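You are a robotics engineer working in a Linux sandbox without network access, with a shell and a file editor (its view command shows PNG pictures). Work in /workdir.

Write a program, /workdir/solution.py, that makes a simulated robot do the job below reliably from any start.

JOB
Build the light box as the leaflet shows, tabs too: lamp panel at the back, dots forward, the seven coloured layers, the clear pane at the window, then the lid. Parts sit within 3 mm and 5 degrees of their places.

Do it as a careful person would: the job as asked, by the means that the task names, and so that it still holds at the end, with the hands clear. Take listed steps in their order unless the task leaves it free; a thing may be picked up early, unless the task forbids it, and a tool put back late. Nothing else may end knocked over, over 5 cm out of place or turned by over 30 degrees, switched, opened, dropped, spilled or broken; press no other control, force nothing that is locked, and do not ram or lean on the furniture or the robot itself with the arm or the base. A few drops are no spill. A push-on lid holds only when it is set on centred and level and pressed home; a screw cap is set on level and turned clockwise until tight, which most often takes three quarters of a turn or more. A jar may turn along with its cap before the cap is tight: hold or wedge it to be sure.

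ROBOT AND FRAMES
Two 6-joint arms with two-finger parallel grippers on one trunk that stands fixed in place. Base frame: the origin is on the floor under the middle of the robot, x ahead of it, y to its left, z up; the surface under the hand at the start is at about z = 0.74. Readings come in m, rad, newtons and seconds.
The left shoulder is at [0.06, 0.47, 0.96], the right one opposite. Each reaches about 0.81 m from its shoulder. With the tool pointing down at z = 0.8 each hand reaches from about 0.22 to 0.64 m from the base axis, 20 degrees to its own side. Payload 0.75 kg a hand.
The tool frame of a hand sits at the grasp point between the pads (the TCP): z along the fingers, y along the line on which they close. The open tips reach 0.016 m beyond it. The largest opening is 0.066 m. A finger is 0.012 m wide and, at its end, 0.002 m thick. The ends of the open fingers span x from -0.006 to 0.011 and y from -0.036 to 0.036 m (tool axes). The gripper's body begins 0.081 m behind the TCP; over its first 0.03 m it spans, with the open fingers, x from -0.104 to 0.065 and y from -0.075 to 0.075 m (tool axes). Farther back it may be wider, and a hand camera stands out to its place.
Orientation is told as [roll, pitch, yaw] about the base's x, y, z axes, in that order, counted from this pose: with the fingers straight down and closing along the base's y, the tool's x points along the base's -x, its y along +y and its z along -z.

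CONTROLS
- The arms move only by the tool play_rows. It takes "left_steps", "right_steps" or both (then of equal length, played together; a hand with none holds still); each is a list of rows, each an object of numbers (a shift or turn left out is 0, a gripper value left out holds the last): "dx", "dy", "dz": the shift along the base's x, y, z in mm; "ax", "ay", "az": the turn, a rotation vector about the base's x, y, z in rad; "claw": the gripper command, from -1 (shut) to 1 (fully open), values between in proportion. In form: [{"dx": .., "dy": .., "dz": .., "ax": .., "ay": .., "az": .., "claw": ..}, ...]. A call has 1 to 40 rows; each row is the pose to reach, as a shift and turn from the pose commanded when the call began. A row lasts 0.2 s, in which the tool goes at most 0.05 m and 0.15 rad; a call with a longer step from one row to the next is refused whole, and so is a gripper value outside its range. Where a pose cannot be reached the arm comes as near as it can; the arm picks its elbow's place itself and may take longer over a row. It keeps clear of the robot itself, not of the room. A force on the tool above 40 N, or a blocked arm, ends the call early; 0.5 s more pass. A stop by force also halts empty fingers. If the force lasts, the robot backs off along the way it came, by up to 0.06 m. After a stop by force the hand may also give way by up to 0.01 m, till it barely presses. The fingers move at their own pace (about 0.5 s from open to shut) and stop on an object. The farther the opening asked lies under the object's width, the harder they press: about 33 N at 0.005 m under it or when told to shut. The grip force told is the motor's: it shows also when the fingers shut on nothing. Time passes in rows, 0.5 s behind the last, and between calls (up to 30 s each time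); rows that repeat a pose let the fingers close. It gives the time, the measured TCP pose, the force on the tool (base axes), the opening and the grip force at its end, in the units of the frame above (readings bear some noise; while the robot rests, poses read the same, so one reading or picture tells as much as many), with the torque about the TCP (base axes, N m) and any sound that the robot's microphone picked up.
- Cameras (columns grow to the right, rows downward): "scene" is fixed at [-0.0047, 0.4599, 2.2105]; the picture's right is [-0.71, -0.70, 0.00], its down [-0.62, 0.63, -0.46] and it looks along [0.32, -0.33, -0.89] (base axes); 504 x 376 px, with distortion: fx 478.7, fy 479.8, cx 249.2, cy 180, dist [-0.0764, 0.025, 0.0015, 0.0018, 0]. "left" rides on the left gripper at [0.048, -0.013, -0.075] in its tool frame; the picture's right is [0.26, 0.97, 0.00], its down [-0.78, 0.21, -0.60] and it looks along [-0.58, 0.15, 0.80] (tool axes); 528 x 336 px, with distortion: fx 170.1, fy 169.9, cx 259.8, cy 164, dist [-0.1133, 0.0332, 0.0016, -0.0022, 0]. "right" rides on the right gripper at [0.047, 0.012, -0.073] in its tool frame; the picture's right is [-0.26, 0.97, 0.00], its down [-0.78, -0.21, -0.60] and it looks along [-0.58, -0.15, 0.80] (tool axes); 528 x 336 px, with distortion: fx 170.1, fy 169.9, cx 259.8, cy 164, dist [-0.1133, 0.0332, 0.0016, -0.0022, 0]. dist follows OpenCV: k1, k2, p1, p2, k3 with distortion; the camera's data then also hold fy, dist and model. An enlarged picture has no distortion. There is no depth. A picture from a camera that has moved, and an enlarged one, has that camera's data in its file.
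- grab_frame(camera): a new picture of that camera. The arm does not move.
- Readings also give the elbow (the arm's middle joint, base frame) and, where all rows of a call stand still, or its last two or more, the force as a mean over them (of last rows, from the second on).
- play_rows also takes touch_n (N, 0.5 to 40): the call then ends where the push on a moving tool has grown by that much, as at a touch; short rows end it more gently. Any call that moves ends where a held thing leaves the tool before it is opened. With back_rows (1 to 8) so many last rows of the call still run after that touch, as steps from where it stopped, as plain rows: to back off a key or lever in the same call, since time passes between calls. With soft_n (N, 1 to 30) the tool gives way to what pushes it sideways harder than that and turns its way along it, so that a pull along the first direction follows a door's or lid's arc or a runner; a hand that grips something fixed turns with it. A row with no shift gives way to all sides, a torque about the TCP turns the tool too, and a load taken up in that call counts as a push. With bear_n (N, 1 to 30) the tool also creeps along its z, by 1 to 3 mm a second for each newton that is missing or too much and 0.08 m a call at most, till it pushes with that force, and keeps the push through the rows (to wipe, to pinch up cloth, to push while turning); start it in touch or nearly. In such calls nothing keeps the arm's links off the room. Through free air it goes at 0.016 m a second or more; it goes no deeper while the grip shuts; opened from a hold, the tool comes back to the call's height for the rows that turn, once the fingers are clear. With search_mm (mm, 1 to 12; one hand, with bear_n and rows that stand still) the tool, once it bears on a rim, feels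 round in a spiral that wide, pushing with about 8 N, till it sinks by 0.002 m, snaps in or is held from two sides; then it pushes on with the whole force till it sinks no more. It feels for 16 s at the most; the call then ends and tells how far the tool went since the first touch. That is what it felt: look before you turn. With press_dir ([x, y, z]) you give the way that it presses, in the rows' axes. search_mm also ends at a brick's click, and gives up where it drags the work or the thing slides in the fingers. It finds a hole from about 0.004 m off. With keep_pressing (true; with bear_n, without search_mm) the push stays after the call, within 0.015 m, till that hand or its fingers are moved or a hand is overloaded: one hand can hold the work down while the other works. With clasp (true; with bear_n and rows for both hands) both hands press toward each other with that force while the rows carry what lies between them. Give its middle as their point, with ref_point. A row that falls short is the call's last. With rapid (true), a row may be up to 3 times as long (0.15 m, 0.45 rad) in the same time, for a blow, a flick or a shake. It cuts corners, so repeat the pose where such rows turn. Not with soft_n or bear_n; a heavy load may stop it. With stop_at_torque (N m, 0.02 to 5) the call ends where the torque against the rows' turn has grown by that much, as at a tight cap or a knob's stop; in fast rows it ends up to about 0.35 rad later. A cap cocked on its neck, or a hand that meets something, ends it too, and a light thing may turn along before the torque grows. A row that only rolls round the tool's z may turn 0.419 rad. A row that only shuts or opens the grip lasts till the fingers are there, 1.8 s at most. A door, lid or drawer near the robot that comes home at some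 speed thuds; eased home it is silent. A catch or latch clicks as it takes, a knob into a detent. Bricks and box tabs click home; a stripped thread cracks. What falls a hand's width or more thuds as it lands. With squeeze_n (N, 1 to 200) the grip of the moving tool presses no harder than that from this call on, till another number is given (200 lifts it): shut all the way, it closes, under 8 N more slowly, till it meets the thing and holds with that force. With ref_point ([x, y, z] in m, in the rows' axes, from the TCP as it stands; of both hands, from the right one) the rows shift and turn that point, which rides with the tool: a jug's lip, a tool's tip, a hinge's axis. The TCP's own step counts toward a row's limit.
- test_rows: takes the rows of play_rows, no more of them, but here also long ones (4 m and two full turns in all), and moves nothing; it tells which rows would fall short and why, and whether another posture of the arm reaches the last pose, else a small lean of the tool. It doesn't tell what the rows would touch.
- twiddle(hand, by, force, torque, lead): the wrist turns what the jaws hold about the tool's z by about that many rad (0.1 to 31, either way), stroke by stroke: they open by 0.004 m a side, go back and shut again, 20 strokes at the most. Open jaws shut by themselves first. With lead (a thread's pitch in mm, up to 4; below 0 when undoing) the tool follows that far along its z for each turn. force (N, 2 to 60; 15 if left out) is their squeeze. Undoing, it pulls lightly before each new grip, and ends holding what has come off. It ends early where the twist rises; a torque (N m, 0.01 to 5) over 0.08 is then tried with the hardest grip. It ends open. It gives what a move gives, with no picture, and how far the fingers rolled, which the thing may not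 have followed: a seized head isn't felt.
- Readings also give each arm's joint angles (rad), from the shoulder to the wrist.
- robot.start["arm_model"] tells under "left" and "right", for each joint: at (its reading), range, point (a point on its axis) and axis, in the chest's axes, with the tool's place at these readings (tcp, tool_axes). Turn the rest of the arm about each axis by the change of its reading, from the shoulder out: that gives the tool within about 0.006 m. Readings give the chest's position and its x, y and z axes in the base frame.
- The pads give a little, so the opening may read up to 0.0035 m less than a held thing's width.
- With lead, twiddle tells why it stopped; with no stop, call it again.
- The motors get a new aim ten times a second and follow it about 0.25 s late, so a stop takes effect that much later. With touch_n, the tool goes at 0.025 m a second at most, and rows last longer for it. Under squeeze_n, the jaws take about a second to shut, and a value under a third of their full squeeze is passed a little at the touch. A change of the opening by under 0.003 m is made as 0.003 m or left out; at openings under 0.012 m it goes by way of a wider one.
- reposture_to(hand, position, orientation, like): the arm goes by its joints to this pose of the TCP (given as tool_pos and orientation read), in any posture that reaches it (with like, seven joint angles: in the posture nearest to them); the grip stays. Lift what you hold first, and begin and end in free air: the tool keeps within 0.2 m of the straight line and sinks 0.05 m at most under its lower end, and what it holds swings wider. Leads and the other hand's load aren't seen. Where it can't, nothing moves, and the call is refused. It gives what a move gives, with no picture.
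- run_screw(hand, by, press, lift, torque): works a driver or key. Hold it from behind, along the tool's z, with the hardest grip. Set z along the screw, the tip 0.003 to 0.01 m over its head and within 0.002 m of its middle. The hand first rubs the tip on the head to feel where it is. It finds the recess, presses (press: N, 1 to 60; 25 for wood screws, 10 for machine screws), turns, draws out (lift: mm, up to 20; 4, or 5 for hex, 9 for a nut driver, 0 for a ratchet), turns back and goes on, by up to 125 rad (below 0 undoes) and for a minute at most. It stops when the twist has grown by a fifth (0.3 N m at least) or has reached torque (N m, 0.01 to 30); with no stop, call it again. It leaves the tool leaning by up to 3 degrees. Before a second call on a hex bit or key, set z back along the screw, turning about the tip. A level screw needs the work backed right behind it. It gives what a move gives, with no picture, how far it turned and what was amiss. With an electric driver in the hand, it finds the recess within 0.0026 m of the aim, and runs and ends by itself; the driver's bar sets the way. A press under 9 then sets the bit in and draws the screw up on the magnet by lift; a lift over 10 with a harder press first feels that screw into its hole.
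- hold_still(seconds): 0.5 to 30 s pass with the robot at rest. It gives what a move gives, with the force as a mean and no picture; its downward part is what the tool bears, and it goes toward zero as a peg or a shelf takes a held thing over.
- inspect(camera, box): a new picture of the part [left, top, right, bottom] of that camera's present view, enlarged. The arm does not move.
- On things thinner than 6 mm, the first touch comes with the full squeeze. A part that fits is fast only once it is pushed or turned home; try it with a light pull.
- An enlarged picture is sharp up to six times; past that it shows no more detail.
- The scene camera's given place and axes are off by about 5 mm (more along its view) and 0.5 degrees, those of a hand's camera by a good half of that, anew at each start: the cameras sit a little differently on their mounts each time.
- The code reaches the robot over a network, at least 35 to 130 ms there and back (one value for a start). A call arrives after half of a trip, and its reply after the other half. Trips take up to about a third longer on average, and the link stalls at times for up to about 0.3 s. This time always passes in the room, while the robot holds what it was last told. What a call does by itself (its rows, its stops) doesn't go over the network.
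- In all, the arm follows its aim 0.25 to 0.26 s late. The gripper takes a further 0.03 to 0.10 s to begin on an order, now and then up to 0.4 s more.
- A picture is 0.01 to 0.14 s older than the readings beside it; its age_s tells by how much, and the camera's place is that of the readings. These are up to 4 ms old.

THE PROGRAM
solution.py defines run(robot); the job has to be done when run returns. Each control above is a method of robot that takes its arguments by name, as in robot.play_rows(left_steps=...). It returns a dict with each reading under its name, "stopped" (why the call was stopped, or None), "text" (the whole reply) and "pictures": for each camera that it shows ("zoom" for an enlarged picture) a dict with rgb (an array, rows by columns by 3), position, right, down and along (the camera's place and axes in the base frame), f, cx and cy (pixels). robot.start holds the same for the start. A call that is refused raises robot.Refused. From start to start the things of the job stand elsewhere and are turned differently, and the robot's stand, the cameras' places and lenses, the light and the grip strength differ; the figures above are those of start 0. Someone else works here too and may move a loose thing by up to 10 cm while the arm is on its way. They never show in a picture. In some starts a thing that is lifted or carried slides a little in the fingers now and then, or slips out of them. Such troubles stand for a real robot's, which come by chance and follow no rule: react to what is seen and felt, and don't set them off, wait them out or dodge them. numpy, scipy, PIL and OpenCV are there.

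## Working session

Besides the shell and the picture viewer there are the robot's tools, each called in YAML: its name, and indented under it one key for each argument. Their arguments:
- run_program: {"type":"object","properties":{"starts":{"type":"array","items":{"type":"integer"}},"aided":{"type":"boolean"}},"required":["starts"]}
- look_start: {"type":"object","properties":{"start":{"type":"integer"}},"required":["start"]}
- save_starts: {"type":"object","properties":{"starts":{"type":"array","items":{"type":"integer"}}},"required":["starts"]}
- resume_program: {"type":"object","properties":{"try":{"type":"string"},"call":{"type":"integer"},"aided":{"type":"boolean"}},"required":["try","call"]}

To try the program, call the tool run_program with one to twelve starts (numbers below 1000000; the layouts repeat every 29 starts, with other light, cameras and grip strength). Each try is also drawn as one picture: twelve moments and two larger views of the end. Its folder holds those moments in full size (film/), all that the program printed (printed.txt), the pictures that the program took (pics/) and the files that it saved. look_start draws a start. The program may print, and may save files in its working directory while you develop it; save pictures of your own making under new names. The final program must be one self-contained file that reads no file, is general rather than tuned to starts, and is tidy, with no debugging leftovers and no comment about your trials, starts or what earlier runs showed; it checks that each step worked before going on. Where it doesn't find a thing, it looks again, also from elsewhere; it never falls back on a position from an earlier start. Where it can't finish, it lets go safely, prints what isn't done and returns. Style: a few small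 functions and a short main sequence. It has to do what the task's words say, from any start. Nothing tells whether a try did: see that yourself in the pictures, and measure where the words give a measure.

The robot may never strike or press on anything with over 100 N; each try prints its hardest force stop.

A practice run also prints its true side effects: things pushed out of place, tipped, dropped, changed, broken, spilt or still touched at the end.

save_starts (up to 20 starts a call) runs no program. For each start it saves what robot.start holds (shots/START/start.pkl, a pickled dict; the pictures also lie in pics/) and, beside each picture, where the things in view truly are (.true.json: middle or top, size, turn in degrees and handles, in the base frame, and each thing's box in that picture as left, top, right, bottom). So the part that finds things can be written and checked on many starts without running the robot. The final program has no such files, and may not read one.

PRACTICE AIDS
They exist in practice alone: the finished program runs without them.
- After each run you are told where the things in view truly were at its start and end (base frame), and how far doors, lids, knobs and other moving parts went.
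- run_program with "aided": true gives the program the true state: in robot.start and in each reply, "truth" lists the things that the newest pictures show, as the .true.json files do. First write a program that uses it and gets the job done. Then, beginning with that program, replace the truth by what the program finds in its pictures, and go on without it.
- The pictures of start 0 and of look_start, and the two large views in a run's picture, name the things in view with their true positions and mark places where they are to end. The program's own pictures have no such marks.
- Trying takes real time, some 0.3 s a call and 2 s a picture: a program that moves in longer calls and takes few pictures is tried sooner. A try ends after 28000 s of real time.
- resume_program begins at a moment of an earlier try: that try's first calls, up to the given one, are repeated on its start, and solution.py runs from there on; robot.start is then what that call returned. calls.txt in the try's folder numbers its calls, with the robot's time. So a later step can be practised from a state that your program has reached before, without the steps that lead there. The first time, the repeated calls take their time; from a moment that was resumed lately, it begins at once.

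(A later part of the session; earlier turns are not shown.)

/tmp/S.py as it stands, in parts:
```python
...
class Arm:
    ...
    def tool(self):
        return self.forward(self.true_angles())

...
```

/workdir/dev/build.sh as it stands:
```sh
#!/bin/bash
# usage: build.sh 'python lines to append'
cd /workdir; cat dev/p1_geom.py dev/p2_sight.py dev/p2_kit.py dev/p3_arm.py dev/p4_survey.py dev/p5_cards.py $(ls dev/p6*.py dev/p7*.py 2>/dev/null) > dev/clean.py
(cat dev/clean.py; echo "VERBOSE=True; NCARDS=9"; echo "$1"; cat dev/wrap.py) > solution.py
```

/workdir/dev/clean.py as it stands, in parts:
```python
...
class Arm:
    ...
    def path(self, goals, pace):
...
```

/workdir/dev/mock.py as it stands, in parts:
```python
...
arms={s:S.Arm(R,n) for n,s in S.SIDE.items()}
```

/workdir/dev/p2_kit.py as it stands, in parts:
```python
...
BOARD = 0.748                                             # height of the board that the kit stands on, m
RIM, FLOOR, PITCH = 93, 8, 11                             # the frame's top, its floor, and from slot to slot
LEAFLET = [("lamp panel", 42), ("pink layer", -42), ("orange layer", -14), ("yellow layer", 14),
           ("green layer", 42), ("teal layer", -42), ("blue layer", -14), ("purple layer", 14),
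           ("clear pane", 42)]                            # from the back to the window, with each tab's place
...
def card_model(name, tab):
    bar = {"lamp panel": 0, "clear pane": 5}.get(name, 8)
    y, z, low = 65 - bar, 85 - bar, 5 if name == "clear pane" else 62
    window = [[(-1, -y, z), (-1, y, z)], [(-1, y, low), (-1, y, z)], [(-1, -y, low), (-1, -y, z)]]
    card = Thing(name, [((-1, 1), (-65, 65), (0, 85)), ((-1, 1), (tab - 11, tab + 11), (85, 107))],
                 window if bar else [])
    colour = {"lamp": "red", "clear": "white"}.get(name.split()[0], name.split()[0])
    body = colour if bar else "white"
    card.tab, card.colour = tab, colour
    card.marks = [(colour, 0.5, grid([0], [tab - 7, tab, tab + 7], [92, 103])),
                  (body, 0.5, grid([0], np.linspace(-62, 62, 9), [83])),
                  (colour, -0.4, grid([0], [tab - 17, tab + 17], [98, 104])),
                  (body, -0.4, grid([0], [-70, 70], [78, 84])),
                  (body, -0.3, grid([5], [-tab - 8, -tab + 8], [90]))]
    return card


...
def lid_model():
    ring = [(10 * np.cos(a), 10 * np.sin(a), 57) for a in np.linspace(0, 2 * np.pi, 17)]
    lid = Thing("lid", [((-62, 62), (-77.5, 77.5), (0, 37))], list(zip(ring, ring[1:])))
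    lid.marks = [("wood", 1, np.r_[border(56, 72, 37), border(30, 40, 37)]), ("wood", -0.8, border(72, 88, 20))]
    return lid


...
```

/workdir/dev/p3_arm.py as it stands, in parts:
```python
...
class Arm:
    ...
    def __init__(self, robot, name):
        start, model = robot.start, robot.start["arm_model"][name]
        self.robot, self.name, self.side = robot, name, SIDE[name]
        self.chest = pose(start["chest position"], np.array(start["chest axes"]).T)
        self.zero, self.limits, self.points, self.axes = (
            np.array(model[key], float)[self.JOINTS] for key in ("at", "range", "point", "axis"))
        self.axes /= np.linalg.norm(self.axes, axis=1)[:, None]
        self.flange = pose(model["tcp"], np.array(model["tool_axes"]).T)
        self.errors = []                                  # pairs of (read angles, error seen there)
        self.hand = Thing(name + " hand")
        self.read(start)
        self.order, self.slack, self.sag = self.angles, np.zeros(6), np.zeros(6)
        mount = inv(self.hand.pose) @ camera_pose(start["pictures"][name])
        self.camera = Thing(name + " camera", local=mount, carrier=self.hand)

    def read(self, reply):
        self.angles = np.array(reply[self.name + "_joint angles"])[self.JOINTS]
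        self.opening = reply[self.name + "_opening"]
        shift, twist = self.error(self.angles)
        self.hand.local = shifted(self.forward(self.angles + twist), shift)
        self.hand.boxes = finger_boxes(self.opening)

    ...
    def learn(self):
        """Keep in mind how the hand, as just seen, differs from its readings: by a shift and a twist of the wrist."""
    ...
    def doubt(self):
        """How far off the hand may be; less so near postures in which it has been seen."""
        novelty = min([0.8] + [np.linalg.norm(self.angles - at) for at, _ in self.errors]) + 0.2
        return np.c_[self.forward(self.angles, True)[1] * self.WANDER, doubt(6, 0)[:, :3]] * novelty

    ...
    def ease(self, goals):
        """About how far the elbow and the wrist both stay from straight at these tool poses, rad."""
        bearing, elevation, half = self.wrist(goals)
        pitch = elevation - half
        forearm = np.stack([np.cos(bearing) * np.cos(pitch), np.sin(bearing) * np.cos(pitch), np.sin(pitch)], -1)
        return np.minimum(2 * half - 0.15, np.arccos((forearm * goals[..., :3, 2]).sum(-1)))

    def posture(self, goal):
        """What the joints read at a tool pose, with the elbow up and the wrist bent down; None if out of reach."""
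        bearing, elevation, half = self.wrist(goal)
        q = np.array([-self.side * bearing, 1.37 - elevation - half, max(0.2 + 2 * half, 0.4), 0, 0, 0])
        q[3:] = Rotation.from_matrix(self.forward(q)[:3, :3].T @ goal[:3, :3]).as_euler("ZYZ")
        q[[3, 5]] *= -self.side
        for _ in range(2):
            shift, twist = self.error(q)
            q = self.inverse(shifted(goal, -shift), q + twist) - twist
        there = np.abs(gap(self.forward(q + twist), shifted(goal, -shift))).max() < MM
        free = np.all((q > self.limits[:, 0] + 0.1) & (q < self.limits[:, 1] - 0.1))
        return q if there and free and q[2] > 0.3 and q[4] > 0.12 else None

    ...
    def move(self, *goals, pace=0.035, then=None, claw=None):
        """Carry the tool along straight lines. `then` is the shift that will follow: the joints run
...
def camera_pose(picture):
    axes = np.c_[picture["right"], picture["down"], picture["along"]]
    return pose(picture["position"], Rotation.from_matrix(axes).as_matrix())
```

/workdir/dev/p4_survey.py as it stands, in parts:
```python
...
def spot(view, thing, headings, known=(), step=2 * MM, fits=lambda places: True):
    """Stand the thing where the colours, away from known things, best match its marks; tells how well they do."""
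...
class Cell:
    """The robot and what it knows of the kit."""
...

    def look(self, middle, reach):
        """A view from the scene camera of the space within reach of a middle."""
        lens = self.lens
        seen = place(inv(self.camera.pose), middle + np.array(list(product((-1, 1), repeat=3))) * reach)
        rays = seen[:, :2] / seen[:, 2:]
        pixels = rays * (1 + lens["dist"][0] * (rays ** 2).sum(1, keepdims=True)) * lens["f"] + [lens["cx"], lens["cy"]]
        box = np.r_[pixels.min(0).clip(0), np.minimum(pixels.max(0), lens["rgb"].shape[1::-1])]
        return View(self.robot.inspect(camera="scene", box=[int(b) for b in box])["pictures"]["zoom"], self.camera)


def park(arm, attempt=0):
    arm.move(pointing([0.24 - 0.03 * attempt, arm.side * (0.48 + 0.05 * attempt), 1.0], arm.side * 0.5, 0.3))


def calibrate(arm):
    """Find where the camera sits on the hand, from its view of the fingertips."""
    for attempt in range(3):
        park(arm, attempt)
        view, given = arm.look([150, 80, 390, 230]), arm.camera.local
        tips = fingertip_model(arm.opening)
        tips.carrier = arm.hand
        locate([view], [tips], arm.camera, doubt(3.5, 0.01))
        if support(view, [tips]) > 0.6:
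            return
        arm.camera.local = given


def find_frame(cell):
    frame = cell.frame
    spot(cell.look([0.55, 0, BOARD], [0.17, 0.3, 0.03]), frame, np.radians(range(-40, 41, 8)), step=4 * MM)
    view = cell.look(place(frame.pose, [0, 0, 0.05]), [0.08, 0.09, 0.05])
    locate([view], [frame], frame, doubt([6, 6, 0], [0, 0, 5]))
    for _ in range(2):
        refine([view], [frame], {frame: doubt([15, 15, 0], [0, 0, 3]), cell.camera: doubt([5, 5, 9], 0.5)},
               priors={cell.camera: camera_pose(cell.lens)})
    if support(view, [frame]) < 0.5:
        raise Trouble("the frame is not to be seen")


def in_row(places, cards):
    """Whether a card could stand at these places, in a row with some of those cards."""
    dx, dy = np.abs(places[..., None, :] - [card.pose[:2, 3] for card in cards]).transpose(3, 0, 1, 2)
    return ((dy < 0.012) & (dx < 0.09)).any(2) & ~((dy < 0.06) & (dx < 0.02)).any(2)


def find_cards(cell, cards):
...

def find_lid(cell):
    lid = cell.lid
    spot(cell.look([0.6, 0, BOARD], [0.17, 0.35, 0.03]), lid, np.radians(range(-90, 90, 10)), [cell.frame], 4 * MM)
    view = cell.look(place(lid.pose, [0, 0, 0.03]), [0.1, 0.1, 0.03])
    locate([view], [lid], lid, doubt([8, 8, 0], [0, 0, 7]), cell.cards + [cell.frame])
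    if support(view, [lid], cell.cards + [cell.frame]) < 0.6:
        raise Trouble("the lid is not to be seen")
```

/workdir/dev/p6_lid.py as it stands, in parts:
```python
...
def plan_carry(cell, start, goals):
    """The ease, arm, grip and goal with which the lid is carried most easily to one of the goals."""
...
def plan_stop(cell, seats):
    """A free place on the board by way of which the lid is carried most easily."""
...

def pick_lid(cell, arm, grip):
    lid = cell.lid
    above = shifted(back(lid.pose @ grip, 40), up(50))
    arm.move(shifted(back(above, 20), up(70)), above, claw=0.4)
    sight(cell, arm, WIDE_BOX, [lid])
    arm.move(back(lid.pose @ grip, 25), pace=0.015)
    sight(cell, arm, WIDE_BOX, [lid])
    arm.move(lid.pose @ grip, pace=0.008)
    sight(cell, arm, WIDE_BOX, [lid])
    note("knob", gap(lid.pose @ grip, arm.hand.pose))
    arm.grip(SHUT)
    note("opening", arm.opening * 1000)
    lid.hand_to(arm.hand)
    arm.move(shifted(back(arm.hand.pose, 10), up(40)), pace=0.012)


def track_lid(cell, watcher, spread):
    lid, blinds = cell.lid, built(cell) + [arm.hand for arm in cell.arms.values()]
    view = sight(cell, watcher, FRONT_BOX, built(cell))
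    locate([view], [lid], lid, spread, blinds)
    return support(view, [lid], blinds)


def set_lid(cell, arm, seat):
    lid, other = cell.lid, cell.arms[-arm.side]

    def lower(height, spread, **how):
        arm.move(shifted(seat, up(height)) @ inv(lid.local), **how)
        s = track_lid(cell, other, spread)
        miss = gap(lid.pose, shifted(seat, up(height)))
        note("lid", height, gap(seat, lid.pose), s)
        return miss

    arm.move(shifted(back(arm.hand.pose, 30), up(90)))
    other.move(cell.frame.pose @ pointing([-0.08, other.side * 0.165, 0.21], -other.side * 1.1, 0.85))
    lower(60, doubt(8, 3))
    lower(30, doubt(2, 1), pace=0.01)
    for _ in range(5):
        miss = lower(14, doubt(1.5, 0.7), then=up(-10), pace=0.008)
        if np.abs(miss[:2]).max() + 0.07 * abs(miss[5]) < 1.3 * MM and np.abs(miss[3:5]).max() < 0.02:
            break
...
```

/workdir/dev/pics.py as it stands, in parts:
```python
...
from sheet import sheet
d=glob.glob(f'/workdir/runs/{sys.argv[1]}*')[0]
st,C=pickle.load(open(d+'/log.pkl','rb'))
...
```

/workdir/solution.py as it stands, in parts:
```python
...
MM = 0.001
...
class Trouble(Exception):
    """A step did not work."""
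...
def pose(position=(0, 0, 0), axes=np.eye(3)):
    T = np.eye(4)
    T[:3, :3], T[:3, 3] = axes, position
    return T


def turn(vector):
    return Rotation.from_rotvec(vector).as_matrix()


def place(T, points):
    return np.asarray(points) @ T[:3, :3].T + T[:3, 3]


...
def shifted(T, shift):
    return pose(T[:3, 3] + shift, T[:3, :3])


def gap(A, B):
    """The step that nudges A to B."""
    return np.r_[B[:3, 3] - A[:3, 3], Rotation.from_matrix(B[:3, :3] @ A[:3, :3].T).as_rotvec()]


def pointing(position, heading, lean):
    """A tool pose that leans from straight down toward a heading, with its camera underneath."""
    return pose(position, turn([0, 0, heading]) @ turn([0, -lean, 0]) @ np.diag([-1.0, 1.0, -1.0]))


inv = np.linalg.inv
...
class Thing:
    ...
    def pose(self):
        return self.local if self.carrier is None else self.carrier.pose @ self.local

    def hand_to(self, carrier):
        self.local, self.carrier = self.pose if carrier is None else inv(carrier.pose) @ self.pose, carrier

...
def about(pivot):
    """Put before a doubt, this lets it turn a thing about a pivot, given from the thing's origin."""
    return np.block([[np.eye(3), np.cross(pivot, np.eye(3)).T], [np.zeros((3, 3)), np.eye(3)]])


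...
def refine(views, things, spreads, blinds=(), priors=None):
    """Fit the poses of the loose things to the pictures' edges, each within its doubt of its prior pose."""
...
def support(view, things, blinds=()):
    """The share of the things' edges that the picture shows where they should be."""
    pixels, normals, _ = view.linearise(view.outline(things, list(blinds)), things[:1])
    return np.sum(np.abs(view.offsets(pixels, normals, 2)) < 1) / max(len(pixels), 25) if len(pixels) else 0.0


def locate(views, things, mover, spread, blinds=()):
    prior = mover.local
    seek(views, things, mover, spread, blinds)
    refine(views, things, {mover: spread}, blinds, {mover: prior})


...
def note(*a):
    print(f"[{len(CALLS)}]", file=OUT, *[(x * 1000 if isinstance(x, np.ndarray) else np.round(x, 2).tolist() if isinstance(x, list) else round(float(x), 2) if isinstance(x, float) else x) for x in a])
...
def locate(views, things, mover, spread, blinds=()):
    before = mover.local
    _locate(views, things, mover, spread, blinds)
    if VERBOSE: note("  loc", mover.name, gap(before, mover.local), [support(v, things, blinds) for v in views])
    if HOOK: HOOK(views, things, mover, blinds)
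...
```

```bash
cd /workdir/dev && python3 - <<'E'
s=open('p3_arm.py').read()
s=s.replace('''        """About how far the elbow and the wrist both stay from straight at these tool poses, rad."""''','''        """About how far the arm stays from the end of its reach and from a straight wrist at these tool poses, rad."""''')
s=s.replace("np.minimum(2 * half - 0.15, np.arccos(","np.minimum(2 * (half + np.minimum(elevation, 0.1)) - 0.2, np.arccos(")
s=s.replace("(q > self.limits[:, 0] + 0.1) & (q < self.limits[:, 1] - 0.1)","(q > self.limits[:, 0] + 0.02) & (q < self.limits[:, 1] - 0.02)")
s=s.replace('''                self.order, self.slack, self.sag = self.angles, np.zeros(6), np.zeros(6)
                raise''','''                self.order, self.slack = self.angles, np.zeros(6)
                raise''')
open('p3_arm.py','w').write(s)

s=open('p4_survey.py').read()
a=s.index('def find_frame'); b=s.index('def in_row')
s=s[:a]+'''def find_frame(cell):
    frame, blinds = cell.frame, cell.done
    spot(cell.look([0.55, 0, BOARD], [0.17, 0.3, 0.03]), frame, np.radians(range(-40, 41, 8)), step=4 * MM)
    view = cell.look(place(frame.pose, [0, 0, 0.05]), [0.08, 0.09, 0.05])
    locate([view], [frame], frame, doubt([6, 6, 0], [0, 0, 5]), blinds)
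    for _ in range(0 if cell.racks else 2):
        refine([view], [frame], {frame: doubt([15, 15, 0], [0, 0, 3]), cell.camera: doubt([5, 5, 9], 0.5)},
               priors={cell.camera: camera_pose(cell.lens)})
    note("frame", frame.pose[:3, 3], gap(np.eye(4), frame.pose)[5:], support(view, [frame], blinds))
    if support(view, [frame], blinds) < 0.5:
        raise Trouble("the frame is not to be seen")


'''+s[b:]
a=s.index('def find_lid')
s=s[:a]+'''def find_card(cell, card):
    middle, others = cell.frame.pose[:3, 3], [thing for thing in cell.things() if thing is not card]
    view = cell.look([0.54, middle[1] + card.side * 0.22, BOARD + 0.07], [0.14, 0.16, 0.04])
    score = spot(view, card, [0], [cell.frame])
    locate([view], [card], card, about([0, 0, 0.085]) @ doubt([3, 3, 0.3], [0.2, 1, 1]), others)
    note("refound", card.pose[:3, 3], score, support(view, [card], others))
    if score < 0.4:
        raise Trouble(f"the {card.name} is not to be seen")


'''+s[a:]
s=s.replace('''    def look(self, middle, reach):''','''    def things(self):
        return self.cards + [self.frame, self.lid] + [arm.hand for arm in self.arms.values()]

    def built(self):
        return [self.frame] + self.done

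    def look(self, middle, reach):''')
open('p4_survey.py','w').write(s)
E
cat > p5_cards.py <<'E'


# ---------------------------------------------------------------- handling

LEAN = 0.87                                               # of the fingers from straight down, rad
OPEN, HALF, NARROW, AJAR, SHUT = 1.0, 0.3, -0.35, -0.7, -1.0   # gripper commands
WIDE_BOX, FRONT_BOX = [100, 0, 428, 208], [115, 0, 415, 190]


def up(mm):
    return np.array([0, 0, mm * MM])


def back(tool, mm):
    return shifted(tool, -tool[:3, 2] * mm * MM)


def match(views, things, mover, spread, blinds, enough):
    """Locate the mover, ever more widely, till the last view supports it."""
    guess = mover.local
    for widen in (1, 2.5, 6):
        locate(views, things, mover, spread * widen, blinds)
        if support(views[-1], things, blinds) > enough:
            return True
        note("  poor", mover.name, widen, gap(guess, mover.local), support(views[-1], things, blinds))
        mover.local = guess
    return False


def sight(cell, arm, box, things):
    """Look through the arm's camera and fix the hand's pose against things that stand still."""
    view = arm.look(box)
    if not match([view], things, arm.hand, arm.doubt(), [thing for thing in cell.things() if thing not in things], 0.55):
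        raise Trouble(f"the {arm.name} camera does not show the {things[0].name} where it should be")
    arm.learn()
    return view


def take(arm, thing, width):
    """Shut the fingers on a thing of that width in mm."""
    arm.grip(SHUT)
    if not max(width - 3.5, 0.3) < arm.opening / MM < width + 2:
        raise Trouble(f"the fingers missed the {thing.name}")
    thing.hand_to(arm.hand)


def track(cell, arm, thing, slide):
    """Measure where a held thing is over the frame, by the other hand's camera and, for a card, the hand's own."""
    other, still = cell.arms[-arm.side], cell.built()
    eyes = {other: FRONT_BOX} if thing is cell.lid else {arm: WIDE_BOX, other: FRONT_BOX}
    views, hands = [sight(cell, eye, box, still) for eye, box in eyes.items()], [arm.hand, other.hand]
    spread = about(-thing.local[:3, 3]) @ thing.play * slide
    if not match(views, [thing], thing, spread, still + hands, 0.6):
        raise Trouble(f"the {thing.name} is not where the hand should hold it")
    refine(views, still + [thing], {thing: spread, **{eye.hand: eye.doubt() / 3 for eye in eyes}}, hands)
    note("held", thing.name[:5], gap(thing.seat, inv(cell.frame.pose) @ thing.pose), gap(inv(corner_grip(arm.side)), thing.local) if thing is not cell.lid else "", [support(v, [thing], still + hands) for v in views], [support(v, still, [thing] + hands) for v in views])


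def strays(thing, goal):
    """How many mm at most the thing's lower corners are off a goal pose, along each of its axes."""
    corners = np.array(list(product(*thing.boxes[0, :2], [0])))
    return np.abs(place(inv(goal) @ thing.pose, corners) - corners).max(0) / MM


def bring(cell, arm, thing, offset, slide=1.0, **how):
    """Carry a held thing to an offset (mm) from its seat; tells how far it is seen to stray from there."""
    goal = cell.frame.pose @ shifted(thing.seat, np.array(offset) * MM)
    arm.move(goal @ inv(thing.local), **how)
    track(cell, arm, thing, slide)
    return strays(thing, goal)


def ease_in(cell, arm, thing, over, tolerance, inside):
    """Line the thing up over the frame and lower it past the rim; start again where it catches."""
    for attempt in range(14):
        if all(bring(cell, arm, thing, over, then=up(-10), pace=0.008) < np.array(tolerance) + 0.05 * attempt):
            if all(bring(cell, arm, thing, inside, 2, pace=0.004) < [3.5, 3.5, 5]):
                return
            note("CAUGHT")
    raise Trouble(f"the {thing.name} does not go in")


def let_go(arm, thing, claw):
    arm.grip(claw)
    thing.hand_to(None)
    arm.move(shifted(back(arm.hand.pose, 30), up(10)), pace=0.01)
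    arm.move(shifted(back(arm.hand.pose, 30), up(50)))


def check_seat(cell, watcher, thing, spread):
    """Make sure that a thing that was let go sits in its place."""
    thing.carrier, thing.local = cell.frame, thing.seat
    view = sight(cell, watcher, FRONT_BOX, cell.built())
    seen = match([view], [thing], thing, spread, [other for other in cell.things() if other is not thing], 0.55)
    note("seated", seen, gap(thing.seat, thing.local), strays(thing, cell.frame.pose @ thing.seat) / 1000)
    if not seen or any(strays(thing, cell.frame.pose @ thing.seat) > 3):
        thing.hand_to(None)
        raise Trouble(f"the {thing.name} does not sit in its place")
    thing.local = thing.seat
    cell.done.append(thing)


# ---------------------------------------------------------------- cards

def corner_grip(side):
    """The tool's pose, in a card's frame, with the fingertips on the top corner of that side."""
    return pointing([0, side * 65 * MM, 87 * MM], -side * np.pi / 2, LEAN)


def check_rack(cell, arm, card):
    """Fix the hand's pose against the rack, and measure how the cards lean in it."""
    row = [other for other in cell.cards if other.side == card.side and other not in cell.done]
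    things = row + [cell.racks[card.side], cell.frame]
    view, lean = sight(cell, arm, WIDE_BOX, things), doubt([1.2, 0.5, 0.1], [0.1, 1.5, 0.4])
    for other in row:
        locate([view], [other], other, lean, things + [arm.hand])
    refine([view], things, {arm.hand: arm.doubt(), **{other: lean for other in row}}, [arm.hand])
    arm.learn()
    note("rack", gap(card.pose @ corner_grip(arm.side), arm.hand.pose), support(view, things, [arm.hand]), support(view, [card], things + [arm.hand]))
    if support(view, [card], things + [arm.hand]) < 0.4:
        raise Trouble(f"the {card.name} is not where it stood")


def pick_card(cell, arm, card):
    def grip():
        return pose(place(card.pose, up(80)) - up(80), card.pose[:3, :3]) @ corner_grip(arm.side)

    above = shifted(back(grip(), 30), [-0.03, 0, 0.07])
    arm.move(shifted(above, up(40)), above, claw=HALF)
    check_rack(cell, arm, card)
    arm.move(back(grip(), 28), pace=0.015, claw=NARROW)
    check_rack(cell, arm, card)
    arm.move(grip(), pace=0.008)
    check_rack(cell, arm, card)
    take(arm, card, 2)
    card.local[1, 3] = 0
    arm.move(shifted(arm.hand.pose, up(30)), pace=0.008)
    arm.move(shifted(arm.hand.pose, up(115)))


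def fit_card(cell, card):
    arm, other = cell.arms[card.side], cell.arms[-card.side]
    if card.carrier is not arm.hand:
        pick_card(cell, arm, card)
    other.move(cell.frame.pose @ pointing([-0.15, other.side * 0.03, 0.22], -other.side * 0.1, 0.85), claw=OPEN)
    bring(cell, arm, card, [0, 0, 132], 3)
    arm.move(cell.frame.pose @ shifted(card.seat, up(110)) @ inv(card.local), pace=0.01)
    ease_in(cell, arm, card, [0, arm.side * 1.1, 93], [2.0, 1.1, 4], [0, arm.side * 0.6, 75])
    if any(bring(cell, arm, card, [0, 0, 20], 1.5, pace=0.006) > [4, 4, 8]):
        raise Trouble(f"the {card.name} sticks in its slot")
    let_go(arm, card, AJAR)
    check_seat(cell, other, card, doubt([0.5, 0.5, 4], [0.5, 0.3, 0.2]))
E
python3 - <<'E'
s=open('/workdir/dev/p6_lid.py').read()
s=s[:s.index('def pick_lid')]+'''def pick_lid(cell, arm, grip):
    lid = cell.lid
    above = shifted(back(lid.pose @ grip, 40), up(50))
    arm.move(shifted(back(above, 20), up(70)), above, claw=HALF)
    sight(cell, arm, WIDE_BOX, [lid])
    arm.move(back(lid.pose @ grip, 25), pace=0.015)
    sight(cell, arm, WIDE_BOX, [lid])
    arm.move(lid.pose @ grip, pace=0.008)
    sight(cell, arm, WIDE_BOX, [lid])
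    note("knob", gap(lid.pose @ grip, arm.hand.pose))
    take(arm, lid, 20)
    arm.move(shifted(back(arm.hand.pose, 10), up(40)), pace=0.012)


def shift_lid(cell, stop):
    """Put the lid down elsewhere on the board, for a better grip."""
    _, arm, grip, _ = plan_carry(cell, cell.lid.pose, [stop])
    pick_lid(cell, arm, grip)
    for height, pace in ((60, 0.02), (-4, 0.008)):
        arm.move(shifted(stop, up(height)) @ inv(cell.lid.local), pace=pace)
    let_go(arm, cell.lid, HALF)
    park(arm)


def fit_lid(cell, lid):
    for arm in cell.arms.values():
        withdraw(arm)
    if lid.carrier is None:
        seats = [cell.frame.pose @ pose(up(RIM - 8), turn([0, 0, heading])) for heading in (0, np.pi)]
        find_lid(cell)
        if plan_carry(cell, lid.pose, seats)[0] < 0.4:
            shift_lid(cell, plan_stop(cell, seats))
            find_lid(cell)
        ease, arm, grip, seat = plan_carry(cell, lid.pose, seats)
        note("ease", ease)
        lid.side, lid.seat = arm.side, inv(cell.frame.pose) @ seat
        pick_lid(cell, arm, grip)
        arm.move(shifted(back(arm.hand.pose, 30), up(115)))
    arm, other = cell.arms[lid.side], cell.arms[-lid.side]
    other.move(cell.frame.pose @ pointing([-0.08, other.side * 0.165, 0.21], -other.side * 1.1, 0.85), claw=OPEN)
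    bring(cell, arm, lid, [0, 0, 65], 5)
    bring(cell, arm, lid, [0, 0, 35], 1.5, pace=0.01)
    ease_in(cell, arm, lid, [0, 0, 13], [1.3, 1.3, 3.5], [0, 0, -3])
    let_go(arm, lid, HALF)
    check_seat(cell, other, lid, doubt(2, 1.5))
'''
open('/workdir/dev/p6_lid.py','w').write(s)
s=open('/workdir/dev/p2_kit.py').read()
s=s.replace('''    card.tab, card.colour = tab, colour
''','''    card.colour, card.play = colour, doubt([1, 0.5, 1], [0.4, 0.9, 0.4])
    card.seat = pose(np.array([(4 - LEAFLET.index((name, tab))) * PITCH, 0, FLOOR]) * MM)
''')
s=s.replace('''    lid.marks = [''','''    lid.play = doubt(1.6, 0.8)
    lid.marks = [''')
open('/workdir/dev/p2_kit.py','w').write(s)
s=open('/workdir/dev/p4_survey.py').read()
s=s.replace('''def calibrate(arm):''','''def withdraw(arm):
    """Lift the hand straight up, clear of the kit, and park it."""
    clear = shifted(arm.hand.pose, [0, 0, BOARD + 0.24 - arm.hand.pose[2, 3]])
    if clear[2, 3] > arm.hand.pose[2, 3] and arm.posture(clear) is not None:
        arm.move(clear, pace=0.015)
    park(arm)


def calibrate(arm):''')
open('/workdir/dev/p4_survey.py','w').write(s)
E
cat > p7_main.py <<'E'


# ---------------------------------------------------------------- the job

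def regroup(cell, part):
    """After a trouble: take the hands out of the way and see where things are now."""
    for arm in cell.arms.values():
        if part.carrier is arm.hand and arm.opening < 0.3 * MM:
            part.hand_to(None)
        withdraw(arm)
        arm.errors.clear()
    find_frame(cell)
    if part in cell.cards and part.carrier is None:
        find_card(cell, part)


def persist(cell, step, part):
    for attempt in range(4):
        try:
            if attempt:
                regroup(cell, part)
            return step(cell, part)
        except Trouble as trouble:
            note("TROUBLE", trouble)
            print(f"{part.name}: {trouble}")
    raise Trouble(f"the {part.name} is not in its place")


def run(robot):
    cell = Cell(robot)
    for arm in cell.arms.values():
        calibrate(arm)
    find_frame(cell)
    find_cards(cell, cell.cards)
    find_lid(cell)
    for card in cell.cards[:NCARDS]:
        persist(cell, fit_card, card)
    persist(cell, fit_lid, cell.lid)
    for arm in cell.arms.values():
        withdraw(arm)
E
./build.sh 'VERBOSE=False; NCARDS=9'; python3 -m pyflakes ../solution.py 2>/dev/null | head; python3 /tmp/t6.py | cut -c1-150
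```

```text
0 0.59 right lean 0.60 [([ 0.94,  0.04,  0.62, -0.07]), ([ 1.02, -0.07,  0.73,  0.12])]
1 0.69 right lean 0.60 [([ 1.09,  0.51,  0.69, -0.91]), ([ 1.01,  0.11,  0.74, -0.18])]
2 0.65 right lean 0.69 [([ 1.05, -0.65,  0.65,  1.04]), ([ 1.39, -0.73,  0.77,  1.26])]
3 0.09 right lean 0.87 [None, ([ 0.46, -0.85,  1.31,  1.39])] stop [ 0.67 -0.21] 0.66 0.37 0.7s
4 0.36 right lean 0.87 [([ 0.86, -0.56,  0.39,  0.7 ]), ([ 0.61,  0.86,  1.22, -1.41])] stop [ 0.67 -0.21] 0.63 0.39 0.6s
5 0.46 right lean 0.78 [([ 0.9 , -0.42,  0.47,  0.58]), ([ 1.12,  0.67,  0.66, -0.99])]
6 0.67 right lean 0.60 [([ 1.02, -0.44,  0.68,  0.77]), ([ 0.97,  0.26,  0.8 , -0.47])]
7 0.52 right lean 0.78 [([ 0.95, -0.69,  0.57,  0.99]), ([ 0.82,  0.75,  1.03, -1.27])]
8 0.63 right lean 0.60 [([ 0.99,  0.33,  0.65, -0.55]), ([ 1.01,  0.11,  0.74, -0.18])]
9 0.72 right lean 0.60 [([ 1.07,  0.58,  0.77, -1.1 ]), ([ 1.01,  0.11,  0.74, -0.18])]
10 0.58 right lean 0.60 [([ 0.94, -0.03,  0.62,  0.05]), ([ 0.84,  0.43,  0.96, -0.81])]
11 0.58 right lean 0.78 [([ 1.02,  0.8 ,  0.63, -1.19]), ([ 0.95, -0.74,  0.89,  1.2 ])]
12 0.54 right lean 0.69 [([ 0.94,  0.36,  0.56, -0.55]), ([ 1.14,  0.03,  0.56, -0.04])]
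13 0.57 right lean 0.69 [([ 0.97,  0.43,  0.57, -0.65]), ([ 1.11, -0.33,  0.63,  0.51])]
14 0.69 right lean 0.60 [([ 1.09,  0.51,  0.69, -0.91]), ([ 1.01,  0.11,  0.74, -0.18])]
15 0.69 right lean 0.60 [([ 1.09,  0.51,  0.69, -0.91]), ([ 1.01,  0.11,  0.74, -0.18])]
16 0.59 right lean 0.69 [([ 1.01,  0.52,  0.59, -0.8 ]), ([ 0.99, -0.54,  0.81,  0.89])]
17 0.45 right lean 0.87 [([ 0.94,  0.81,  0.47, -1.05]), ([ 1.2 ,  0.88,  0.58, -1.19])]
18 0.63 right lean 0.60 [([ 1.  , -0.29,  0.63,  0.48]), ([ 1.22,  0.61,  0.97, -1.27])]
19 0.46 right lean 0.78 [([ 0.92, -0.42,  0.46,  0.57]), ([ 1.02, -0.72,  0.8 ,  1.13])]
```

```bash
cd /workdir/dev && python3 - <<'E'
s=open('p5_cards.py').read()
s=s.replace('''        raise Trouble(f"the fingers missed''','''        arm.grip(NARROW if width < 10 else HALF)
        raise Trouble(f"the fingers missed''')
open('p5_cards.py','w').write(s)
E
./build.sh 'VERBOSE=False; NCARDS=9'
cat > sumry.py <<'E'
"""sumry.py RUNPREFIX: per run, troubles and final true state relative to the frame"""
import sys,glob,pickle,numpy as np,re,os
for d in sorted(glob.glob(f'/workdir/runs/{sys.argv[1]}*')):
    if not os.path.exists(d+'/notes.txt'): continue
    N=open(d+'/notes.txt').read().splitlines()
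    print(os.path.basename(d),'held',sum('held' in l for l in N),'seated',sum('seated True' in l for l in N),'caught',[int(l[1:l.index(']')]) for l in N if 'CAUGHT' in l],'poor',[int(l[1:l.index(']')]) for l in N if 'poor' in l][:12])
    for l in N:
        if 'TROUBLE' in l or 'refound' in l: print('    ',l[:130])
E
```

```text
(no output)
```

run_program:
  starts: [2,7,12,3,4,5,6,8]
  aided: true

```text
start 2: the program ran to its end; ended at 68 s after 60 calls; force stops 0; side effects: none; picture: runs/018_start2/film.png
truly, at the start (base frame, m): clear pane middle [0.432, -0.275, 0.801], turned -90.0 degrees; purple landscape layer middle [0.492, 0.135, 0.801], turned -90.0 degrees; blue landscape layer middle [0.465, -0.275, 0.801], turned -90.0 degrees; teal landscape layer middle [0.452, 0.135, 0.801], turned -90.0 degrees; green landscape layer middle [0.502, -0.275, 0.801], turned -90.0 degrees; yellow landscape layer middle [0.572, 0.135, 0.801], turned -90.0 degrees; orange landscape layer middle [0.532, 0.135, 0.801], turned -90.0 degrees; pink landscape layer middle [0.537, -0.275, 0.801], turned -90.0 degrees; white lamp panel middle [0.612, 0.135, 0.801], turned -90.0 degrees; wooden light box lid middle [0.662, -0.195, 0.776], turned -99.0 degrees; white light box frame middle [0.495, -0.07, 0.794], turned -90.0 degrees; slate project board middle [0.565, -0.07, 0.755], turned -90.0 degrees; teal box lid flap middle [0.6, 0.814, 0.741], turned to 0.0 degrees (shut 90.0, open 0.0); teal box right lid wing middle [0.501, 0.905, 0.741], turned to 0.0 degrees (shut 90.0, open 0.0)
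truly, at the end (base frame, m): clear pane middle [0.43, -0.275, 0.801], turned -90.0 degrees; purple landscape layer middle [0.492, 0.135, 0.801], turned -90.0 degrees; blue landscape layer middle [0.465, -0.275, 0.801], turned -90.0 degrees; teal landscape layer middle [0.448, 0.135, 0.801], turned -90.0 degrees; green landscape layer middle [0.5, -0.275, 0.801], turned -90.0 degrees; yellow landscape layer middle [0.57, 0.135, 0.801], turned -90.0 degrees; orange landscape layer middle [0.53, 0.135, 0.801], turned -90.0 degrees; pink landscape layer middle [0.535, -0.275, 0.801], turned -90.0 degrees; white lamp panel middle [0.539, -0.07, 0.809], turned -90.0 degrees; wooden light box lid middle [0.662, -0.195, 0.776], turned -99.0 degrees
truly, parts that move: teal box lid flap turns from 90 (shut) to 0 (open) degrees: 0 at the start, 0 to 0 on the way, 0 at the end; teal box right lid wing turns from 90 (shut) to 0 (open) degrees: 0 at the start, 0 to 0 on the way, 0 at the end
lamp panel: the lamp panel does not sit in its place
lamp panel: the lamp panel is not to be seen
lamp panel: the lamp panel is not to be seen
lamp panel: the lamp panel is not to be seen
File "solution.py", line 912, in run
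persist(cell, fit_card, card)
File "solution.py", line 901, in persist
raise Trouble(f"the {part.name} is not in its place")
<run_path>.Trouble: the lamp panel is not in its place
cpu 11 t 67.4 calls 60 pics 33

start 7: the program ran to its end; ended at 507 s after 354 calls; force stops 0; side effects: scene pane is still touched; picture: runs/018_start7/film.png
truly, at the start (base frame, m): clear pane middle [0.432, -0.175, 0.801], turned -90.0 degrees; purple landscape layer middle [0.492, 0.235, 0.801], turned -90.0 degrees; blue landscape layer middle [0.465, -0.175, 0.801], turned -90.0 degrees; teal landscape layer middle [0.452, 0.235, 0.801], turned -90.0 degrees; green landscape layer middle [0.502, -0.175, 0.801], turned -90.0 degrees; yellow landscape layer middle [0.572, 0.235, 0.801], turned -90.0 degrees; orange landscape layer middle [0.532, 0.235, 0.801], turned -90.0 degrees; pink landscape layer middle [0.537, -0.175, 0.801], turned -90.0 degrees; white lamp panel middle [0.612, 0.235, 0.801], turned -90.0 degrees; wooden light box lid middle [0.657, -0.121, 0.776], turned -178.0 degrees; white light box frame middle [0.495, 0.03, 0.794], turned -90.0 degrees; slate project board middle [0.565, 0.03, 0.755], turned -90.0 degrees; teal box lid flap middle [0.6, 0.914, 0.741], turned to 0.0 degrees (shut 90.0, open 0.0); teal box right lid wing middle [0.5, 1.006, 0.741], turned to 0.0 degrees (shut 90.0, open 0.0)
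truly, at the end (base frame, m): clear pane middle [0.448, 0.027, 0.827], turned -90.0 degrees; purple landscape layer middle [0.46, 0.027, 0.809], turned -90.0 degrees; blue landscape layer middle [0.471, 0.028, 0.809], turned -90.0 degrees; teal landscape layer middle [0.482, 0.028, 0.809], turned -90.0 degrees; green landscape layer middle [0.493, 0.028, 0.809], turned -90.0 degrees; yellow landscape layer middle [0.504, 0.028, 0.809], turned -90.0 degrees; orange landscape layer middle [0.515, 0.028, 0.809], turned -90.0 degrees; pink landscape layer middle [0.526, 0.028, 0.809], turned -90.0 degrees; white lamp panel middle [0.537, 0.028, 0.809], turned -90.0 degrees; wooden light box lid middle [0.657, -0.121, 0.776], turned -178.0 degrees; white light box frame middle [0.493, 0.028, 0.794], turned -90.0 degrees; slate project board middle [0.565, 0.03, 0.755], turned -90.0 degrees; light box leaflet middle [0.866, 0.01, 0.873], turned -87.0 degrees
truly, parts that move: teal box lid flap turns from 90 (shut) to 0 (open) degrees: 0 at the start, 0 to 0 on the way, 0 at the end; teal box right lid wing turns from 90 (shut) to 0 (open) degrees: 0 at the start, 0 to 0 on the way, 0 at the end
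clear pane: the clear pane sticks in its slot
clear pane: the clear pane sticks in its slot
clear pane: the clear pane sticks in its slot
clear pane: the clear pane sticks in its slot
File "solution.py", line 912, in run
persist(cell, fit_card, card)
File "solution.py", line 901, in persist
raise Trouble(f"the {part.name} is not in its place")
<run_path>.Trouble: the clear pane is not in its place
cpu 61 t 506.5 calls 354 pics 175

start 12: the program ran to its end; ended at 514 s after 384 calls; force stops 0; side effects: none; picture: runs/018_start12/film.png
truly, at the start (base frame, m): clear pane middle [0.432, -0.175, 0.801], turned -90.0 degrees; purple landscape layer middle [0.492, 0.235, 0.801], turned -90.0 degrees; blue landscape layer middle [0.465, -0.175, 0.801], turned -90.0 degrees; teal landscape layer middle [0.452, 0.235, 0.801], turned -90.0 degrees; green landscape layer middle [0.502, -0.175, 0.801], turned -90.0 degrees; yellow landscape layer middle [0.572, 0.235, 0.801], turned -90.0 degrees; orange landscape layer middle [0.532, 0.235, 0.801], turned -90.0 degrees; pink landscape layer middle [0.537, -0.175, 0.801], turned -90.0 degrees; white lamp panel middle [0.612, 0.235, 0.801], turned -90.0 degrees; wooden light box lid middle [0.633, -0.085, 0.776], turned 88.0 degrees; white light box frame middle [0.495, 0.03, 0.794], turned -90.0 degrees; slate project board middle [0.565, 0.03, 0.755], turned -90.0 degrees
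truly, at the end (base frame, m): clear pane middle [0.451, 0.03, 0.809], turned -90.0 degrees; purple landscape layer middle [0.461, 0.03, 0.809], turned -90.0 degrees; blue landscape layer middle [0.472, 0.03, 0.809], turned -90.0 degrees; teal landscape layer middle [0.483, 0.03, 0.809], turned -90.0 degrees; green landscape layer middle [0.494, 0.03, 0.809], turned -90.0 degrees; yellow landscape layer middle [0.505, 0.03, 0.809], turned -90.0 degrees; orange landscape layer middle [0.516, 0.03, 0.809], turned -90.0 degrees; pink landscape layer middle [0.527, 0.03, 0.809], turned -90.0 degrees; white lamp panel middle [0.538, 0.03, 0.809], turned -90.0 degrees; wooden light box lid middle [0.495, 0.031, 0.861], turned 90.0 degrees
clear pane: the clear pane sticks in its slot
cpu 65 t 513.8 calls 384 pics 186

start 3: the program ran to its end; ended at 533 s after 367 calls; force stops 0; side effects: none; picture: runs/018_start3/film.png
truly, at the start (base frame, m): clear pane middle [0.432, -0.175, 0.801], turned -90.0 degrees; purple landscape layer middle [0.492, 0.235, 0.801], turned -90.0 degrees; blue landscape layer middle [0.465, -0.175, 0.801], turned -90.0 degrees; teal landscape layer middle [0.452, 0.235, 0.801], turned -90.0 degrees; green landscape layer middle [0.502, -0.175, 0.801], turned -90.0 degrees; yellow landscape layer middle [0.572, 0.235, 0.801], turned -90.0 degrees; orange landscape layer middle [0.532, 0.235, 0.801], turned -90.0 degrees; pink landscape layer middle [0.537, -0.175, 0.801], turned -90.0 degrees; white lamp panel middle [0.612, 0.235, 0.801], turned -90.0 degrees; wooden light box lid middle [0.668, -0.072, 0.776], turned -18.0 degrees; white light box frame middle [0.495, 0.03, 0.794], turned -90.0 degrees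; teal box lid flap middle [0.6, 0.914, 0.741], turned to 0.0 degrees (shut 90.0, open 0.0); slate project board middle [0.565, 0.03, 0.755], turned -90.0 degrees
truly, at the end (base frame, m): clear pane middle [0.451, 0.029, 0.809], turned -90.0 degrees; purple landscape layer middle [0.461, 0.029, 0.809], turned -90.0 degrees; teal landscape layer middle [0.483, 0.029, 0.809], turned -90.0 degrees; wooden light box lid middle [0.493, 0.03, 0.861], turned -90.0 degrees
truly, parts that move: teal box lid flap turns from 90 (shut) to 0 (open) degrees: 0 at the start, 0 to 0 on the way, 0 at the end
clear pane: the clear pane sticks in its slot
cpu 58 t 533.0 calls 367 pics 172

start 4: the program ran to its end; ended at 495 s after 356 calls; force stops 0; side effects: none; picture: runs/018_start4/film.png
truly, at the start (base frame, m): clear pane middle [0.432, -0.175, 0.801], turned -90.0 degrees; purple landscape layer middle [0.492, 0.235, 0.801], turned -90.0 degrees; blue landscape layer middle [0.465, -0.175, 0.801], turned -90.0 degrees; teal landscape layer middle [0.452, 0.235, 0.801], turned -90.0 degrees; green landscape layer middle [0.502, -0.175, 0.801], turned -90.0 degrees; yellow landscape layer middle [0.572, 0.235, 0.801], turned -90.0 degrees; orange landscape layer middle [0.532, 0.235, 0.801], turned -90.0 degrees; pink landscape layer middle [0.537, -0.175, 0.801], turned -90.0 degrees; white lamp panel middle [0.612, 0.235, 0.801], turned -90.0 degrees; wooden light box lid middle [0.672, -0.085, 0.776], turned -175.0 degrees; white light box frame middle [0.495, 0.03, 0.794], turned -90.0 degrees; slate project board middle [0.565, 0.03, 0.755], turned -90.0 degrees; teal box lid flap middle [0.6, 0.914, 0.741], turned to 0.0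 degrees (shut 90.0, open 0.0)
truly, at the end (base frame, m): clear pane middle [0.451, 0.03, 0.809], turned -90.0 degrees; purple landscape layer middle [0.462, 0.03, 0.809], turned -90.0 degrees; teal landscape layer middle [0.484, 0.03, 0.809], turned -90.0 degrees; yellow landscape layer middle [0.505, 0.03, 0.809], turned -90.0 degrees; orange landscape layer middle [0.517, 0.03, 0.809], turned -90.0 degrees; wooden light box lid middle [0.495, 0.031, 0.861], turned 90.0 degrees
truly, parts that move: teal box lid flap turns from 90 (shut) to 0 (open) degrees: 0 at the start, 0 to 0 on the way, 0 at the end
cpu 55 t 495.1 calls 356 pics 163

start 5: the program ran to its end; ended at 511 s after 357 calls; force stops 0; side effects: none; picture: runs/018_start5/film.png
truly, at the start (base frame, m): clear pane middle [0.432, -0.175, 0.801], turned -90.0 degrees; purple landscape layer middle [0.492, 0.235, 0.801], turned -90.0 degrees; blue landscape layer middle [0.465, -0.175, 0.801], turned -90.0 degrees; teal landscape layer middle [0.452, 0.235, 0.801], turned -90.0 degrees; green landscape layer middle [0.502, -0.175, 0.801], turned -90.0 degrees; yellow landscape layer middle [0.572, 0.235, 0.801], turned -90.0 degrees; orange landscape layer middle [0.532, 0.235, 0.801], turned -90.0 degrees; pink landscape layer middle [0.537, -0.175, 0.801], turned -90.0 degrees; white lamp panel middle [0.612, 0.235, 0.801], turned -90.0 degrees; wooden light box lid middle [0.665, -0.102, 0.776], turned 34.0 degrees; white light box frame middle [0.495, 0.03, 0.794], turned -90.0 degrees; slate project board middle [0.565, 0.03, 0.755], turned -90.0 degrees
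truly, at the end (base frame, m): clear pane middle [0.45, 0.029, 0.809], turned -90.0 degrees; purple landscape layer middle [0.461, 0.03, 0.809], turned -90.0 degrees; teal landscape layer middle [0.483, 0.029, 0.809], turned -90.0 degrees; wooden light box lid middle [0.494, 0.03, 0.861], turned 90.0 degrees
clear pane: the clear pane sticks in its slot
cpu 57 t 510.5 calls 357 pics 169

start 6: the program ran to its end; ended at 451 s after 322 calls; force stops 0; side effects: none; picture: runs/018_start6/film.png
truly, at the start (base frame, m): clear pane middle [0.432, -0.175, 0.801], turned -90.0 degrees; purple landscape layer middle [0.492, 0.235, 0.801], turned -90.0 degrees; blue landscape layer middle [0.465, -0.175, 0.801], turned -90.0 degrees; teal landscape layer middle [0.452, 0.235, 0.801], turned -90.0 degrees; green landscape layer middle [0.502, -0.175, 0.801], turned -90.0 degrees; yellow landscape layer middle [0.572, 0.235, 0.801], turned -90.0 degrees; orange landscape layer middle [0.532, 0.235, 0.801], turned -90.0 degrees; pink landscape layer middle [0.537, -0.175, 0.801], turned -90.0 degrees; white lamp panel middle [0.612, 0.235, 0.801], turned -90.0 degrees; wooden light box lid middle [0.649, -0.174, 0.776], turned 28.0 degrees; white light box frame middle [0.495, 0.03, 0.794], turned -90.0 degrees; slate project board middle [0.565, 0.03, 0.755], turned -90.0 degrees
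truly, at the end (base frame, m): clear pane middle [0.45, 0.03, 0.809], turned -90.0 degrees; purple landscape layer middle [0.462, 0.03, 0.809], turned -90.0 degrees; blue landscape layer middle [0.472, 0.03, 0.809], turned -90.0 degrees; teal landscape layer middle [0.484, 0.03, 0.809], turned -90.0 degrees; green landscape layer middle [0.495, 0.03, 0.809], turned -90.0 degrees; yellow landscape layer middle [0.505, 0.03, 0.809], turned -90.0 degrees; orange landscape layer middle [0.517, 0.03, 0.809], turned -90.0 degrees; white lamp panel middle [0.539, 0.031, 0.809], turned -90.0 degrees; wooden light box lid middle [0.494, 0.031, 0.861], turned 90.0 degrees
cpu 51 t 451.2 calls 322 pics 151

start 8: the program ran to its end; ended at 442 s after 325 calls; force stops 0; side effects: none; picture: runs/018_start8/film.png
truly, at the start (base frame, m): clear pane middle [0.432, -0.175, 0.801], turned -90.0 degrees; purple landscape layer middle [0.492, 0.235, 0.801], turned -90.0 degrees; blue landscape layer middle [0.465, -0.175, 0.801], turned -90.0 degrees; teal landscape layer middle [0.452, 0.235, 0.801], turned -90.0 degrees; green landscape layer middle [0.502, -0.175, 0.801], turned -90.0 degrees; yellow landscape layer middle [0.572, 0.235, 0.801], turned -90.0 degrees; orange landscape layer middle [0.532, 0.235, 0.801], turned -90.0 degrees; pink landscape layer middle [0.537, -0.175, 0.801], turned -90.0 degrees; white lamp panel middle [0.612, 0.235, 0.801], turned -90.0 degrees; wooden light box lid middle [0.659, -0.172, 0.776], turned -102.0 degrees; white light box frame middle [0.495, 0.03, 0.794], turned -90.0 degrees; slate project board middle [0.565, 0.03, 0.755], turned -90.0 degrees
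truly, at the end (base frame, m): clear pane middle [0.451, 0.03, 0.809], turned -90.0 degrees; purple landscape layer middle [0.462, 0.03, 0.809], turned -90.0 degrees; blue landscape layer middle [0.473, 0.03, 0.809], turned -90.0 degrees; teal landscape layer middle [0.484, 0.03, 0.809], turned -90.0 degrees; green landscape layer middle [0.495, 0.03, 0.809], turned -90.0 degrees; yellow landscape layer middle [0.506, 0.03, 0.809], turned -90.0 degrees; orange landscape layer middle [0.516, 0.03, 0.809], turned -90.0 degrees; white lamp panel middle [0.539, 0.03, 0.809], turned -90.0 degrees; wooden light box lid middle [0.495, 0.03, 0.861], turned -90.0 degrees
cpu 52 t 441.8 calls 325 pics 153
```

```bash
cd /workdir; python3 dev/sumry.py 018; tail -12 runs/018_start2/notes.txt | head -7 | cut -c1-150; grep -B3 TROUBLE runs/018_start7/notes.txt | cut -c1-150 | head -9;  grep -h -B1 TROUBLE runs/018_start{12,3,5}/notes.txt | cut -c1-150
```

```text
018_start12 held 74 seated 10 caught [317, 361] poor [291]
     [291] TROUBLE the clear pane sticks in its slot
018_start2 held 6 seated 1 caught [] poor []
     [43] TROUBLE the lamp panel does not sit in its place
     [50] refound [736.8  44.  747.9] 0.36 0.64
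     [50] TROUBLE the lamp panel is not to be seen
     [55] refound [736.5  43.8 747.9] 0.36 0.62
     [55] TROUBLE the lamp panel is not to be seen
     [60] refound [738.9  42.5 747.9] 0.36 0.25
     [60] TROUBLE the lamp panel is not to be seen
018_start3 held 60 seated 10 caught [207, 216, 255] poor [294]
     [294] TROUBLE the clear pane sticks in its slot
018_start4 held 64 seated 10 caught [327, 333, 341] poor []
018_start5 held 64 seated 10 caught [338, 346] poor []
     [282] TROUBLE the clear pane sticks in its slot
018_start6 held 53 seated 10 caught [] poor []
018_start7 held 63 seated 8 caught [] poor [282, 334]
     [282] TROUBLE the clear pane sticks in its slot
     [308] TROUBLE the clear pane sticks in its slot
     [334] TROUBLE the clear pane sticks in its slot
     [354] TROUBLE the clear pane sticks in its slot
018_start8 held 54 seated 10 caught [276] poor []
[39] held lamp  [ 1.1  0.4 23.3 -2.1 -3.5  0.3] [  5.    2.2  -2.1 -19.5  16.6  10.5] [0.44, 0.91] [0.89, 0.83]
[43] seated True [ 0.  -0.   3.1  0.5  0.2 -0. ] [0.  0.  3.1]
[43] TROUBLE the lamp panel does not sit in its place
[49] frame [500.4 -70.  748. ] [5.2] 0.86
[50] refound [736.8  44.  747.9] 0.36 0.64
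[50] TROUBLE the lamp panel is not to be seen
[54] frame [500.4 -70.  748. ] [5.2] 0.86
[279] held clear [-0.1 -0.7 74.4 -2.1 -3.8 -0.8] [  4.2   1.   -0.2 -14.2  31.8  -5.9] [0.73, 0.82] [0.74, 0.85]
[282]   poor clear pane 1 [ -1.3   6.2  -0.9 -41.9  -4.   19.6] 0.58
[282] held clear [ -6.9  -3.1  19.7 -28.4  85.3 -29.7] [  5.3   7.1  -1.6 -46.4  55.   79.2] [0.12, 0.75] [0.77, 0.82]
[282] TROUBLE the clear pane sticks in its slot
--
[302] held clear [-0.4 -1.7 92.2 -2.4 -6.   4.2] [  7.8   1.   -1.3 -14.1  75.   -0.2] [0.7, 0.9] [0.72, 0.88]
[305] held clear [-0.2  0.3 74.   0.5 -4.2 10.1] [  7.6   1.1  -1.1 -16.   70.   -5.7] [0.74, 0.86] [0.77, 0.83]
[308] held clear [-7.8 -0.8 21.1  0.6 57.4  5.1] [  6.6   8.1  -0.7 -56.2  64.1  38. ] [0.08, 0.79] [0.71, 0.82]
[308] TROUBLE the clear pane sticks in its slot
[291] held clear [ -8.6  -1.9  20.9 -14.   71.2 -15.9] [ -2.2   8.   -1.7 -36.3  -4.5  66.7] [0.08, 0.72] [0.95, 0.9]
[291] TROUBLE the clear pane sticks in its slot
--
[294] held clear [ -9.7  -1.2  23.4  -3.7 102.3   3.2] [  5.5  10.   -3.8 -75.3  54.1  94.7] [0.12, 0.88] [0.87, 0.89]
[294] TROUBLE the clear pane sticks in its slot
--
[282] held clear [  3.5  -1.9  20.3 -12.8 -25.1 -19.4] [ 0.4 -4.8  0.3 40.1  3.5 -0.4] [0.16, 0.72] [0.95, 0.87]
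[282] TROUBLE the clear pane sticks in its slot
```

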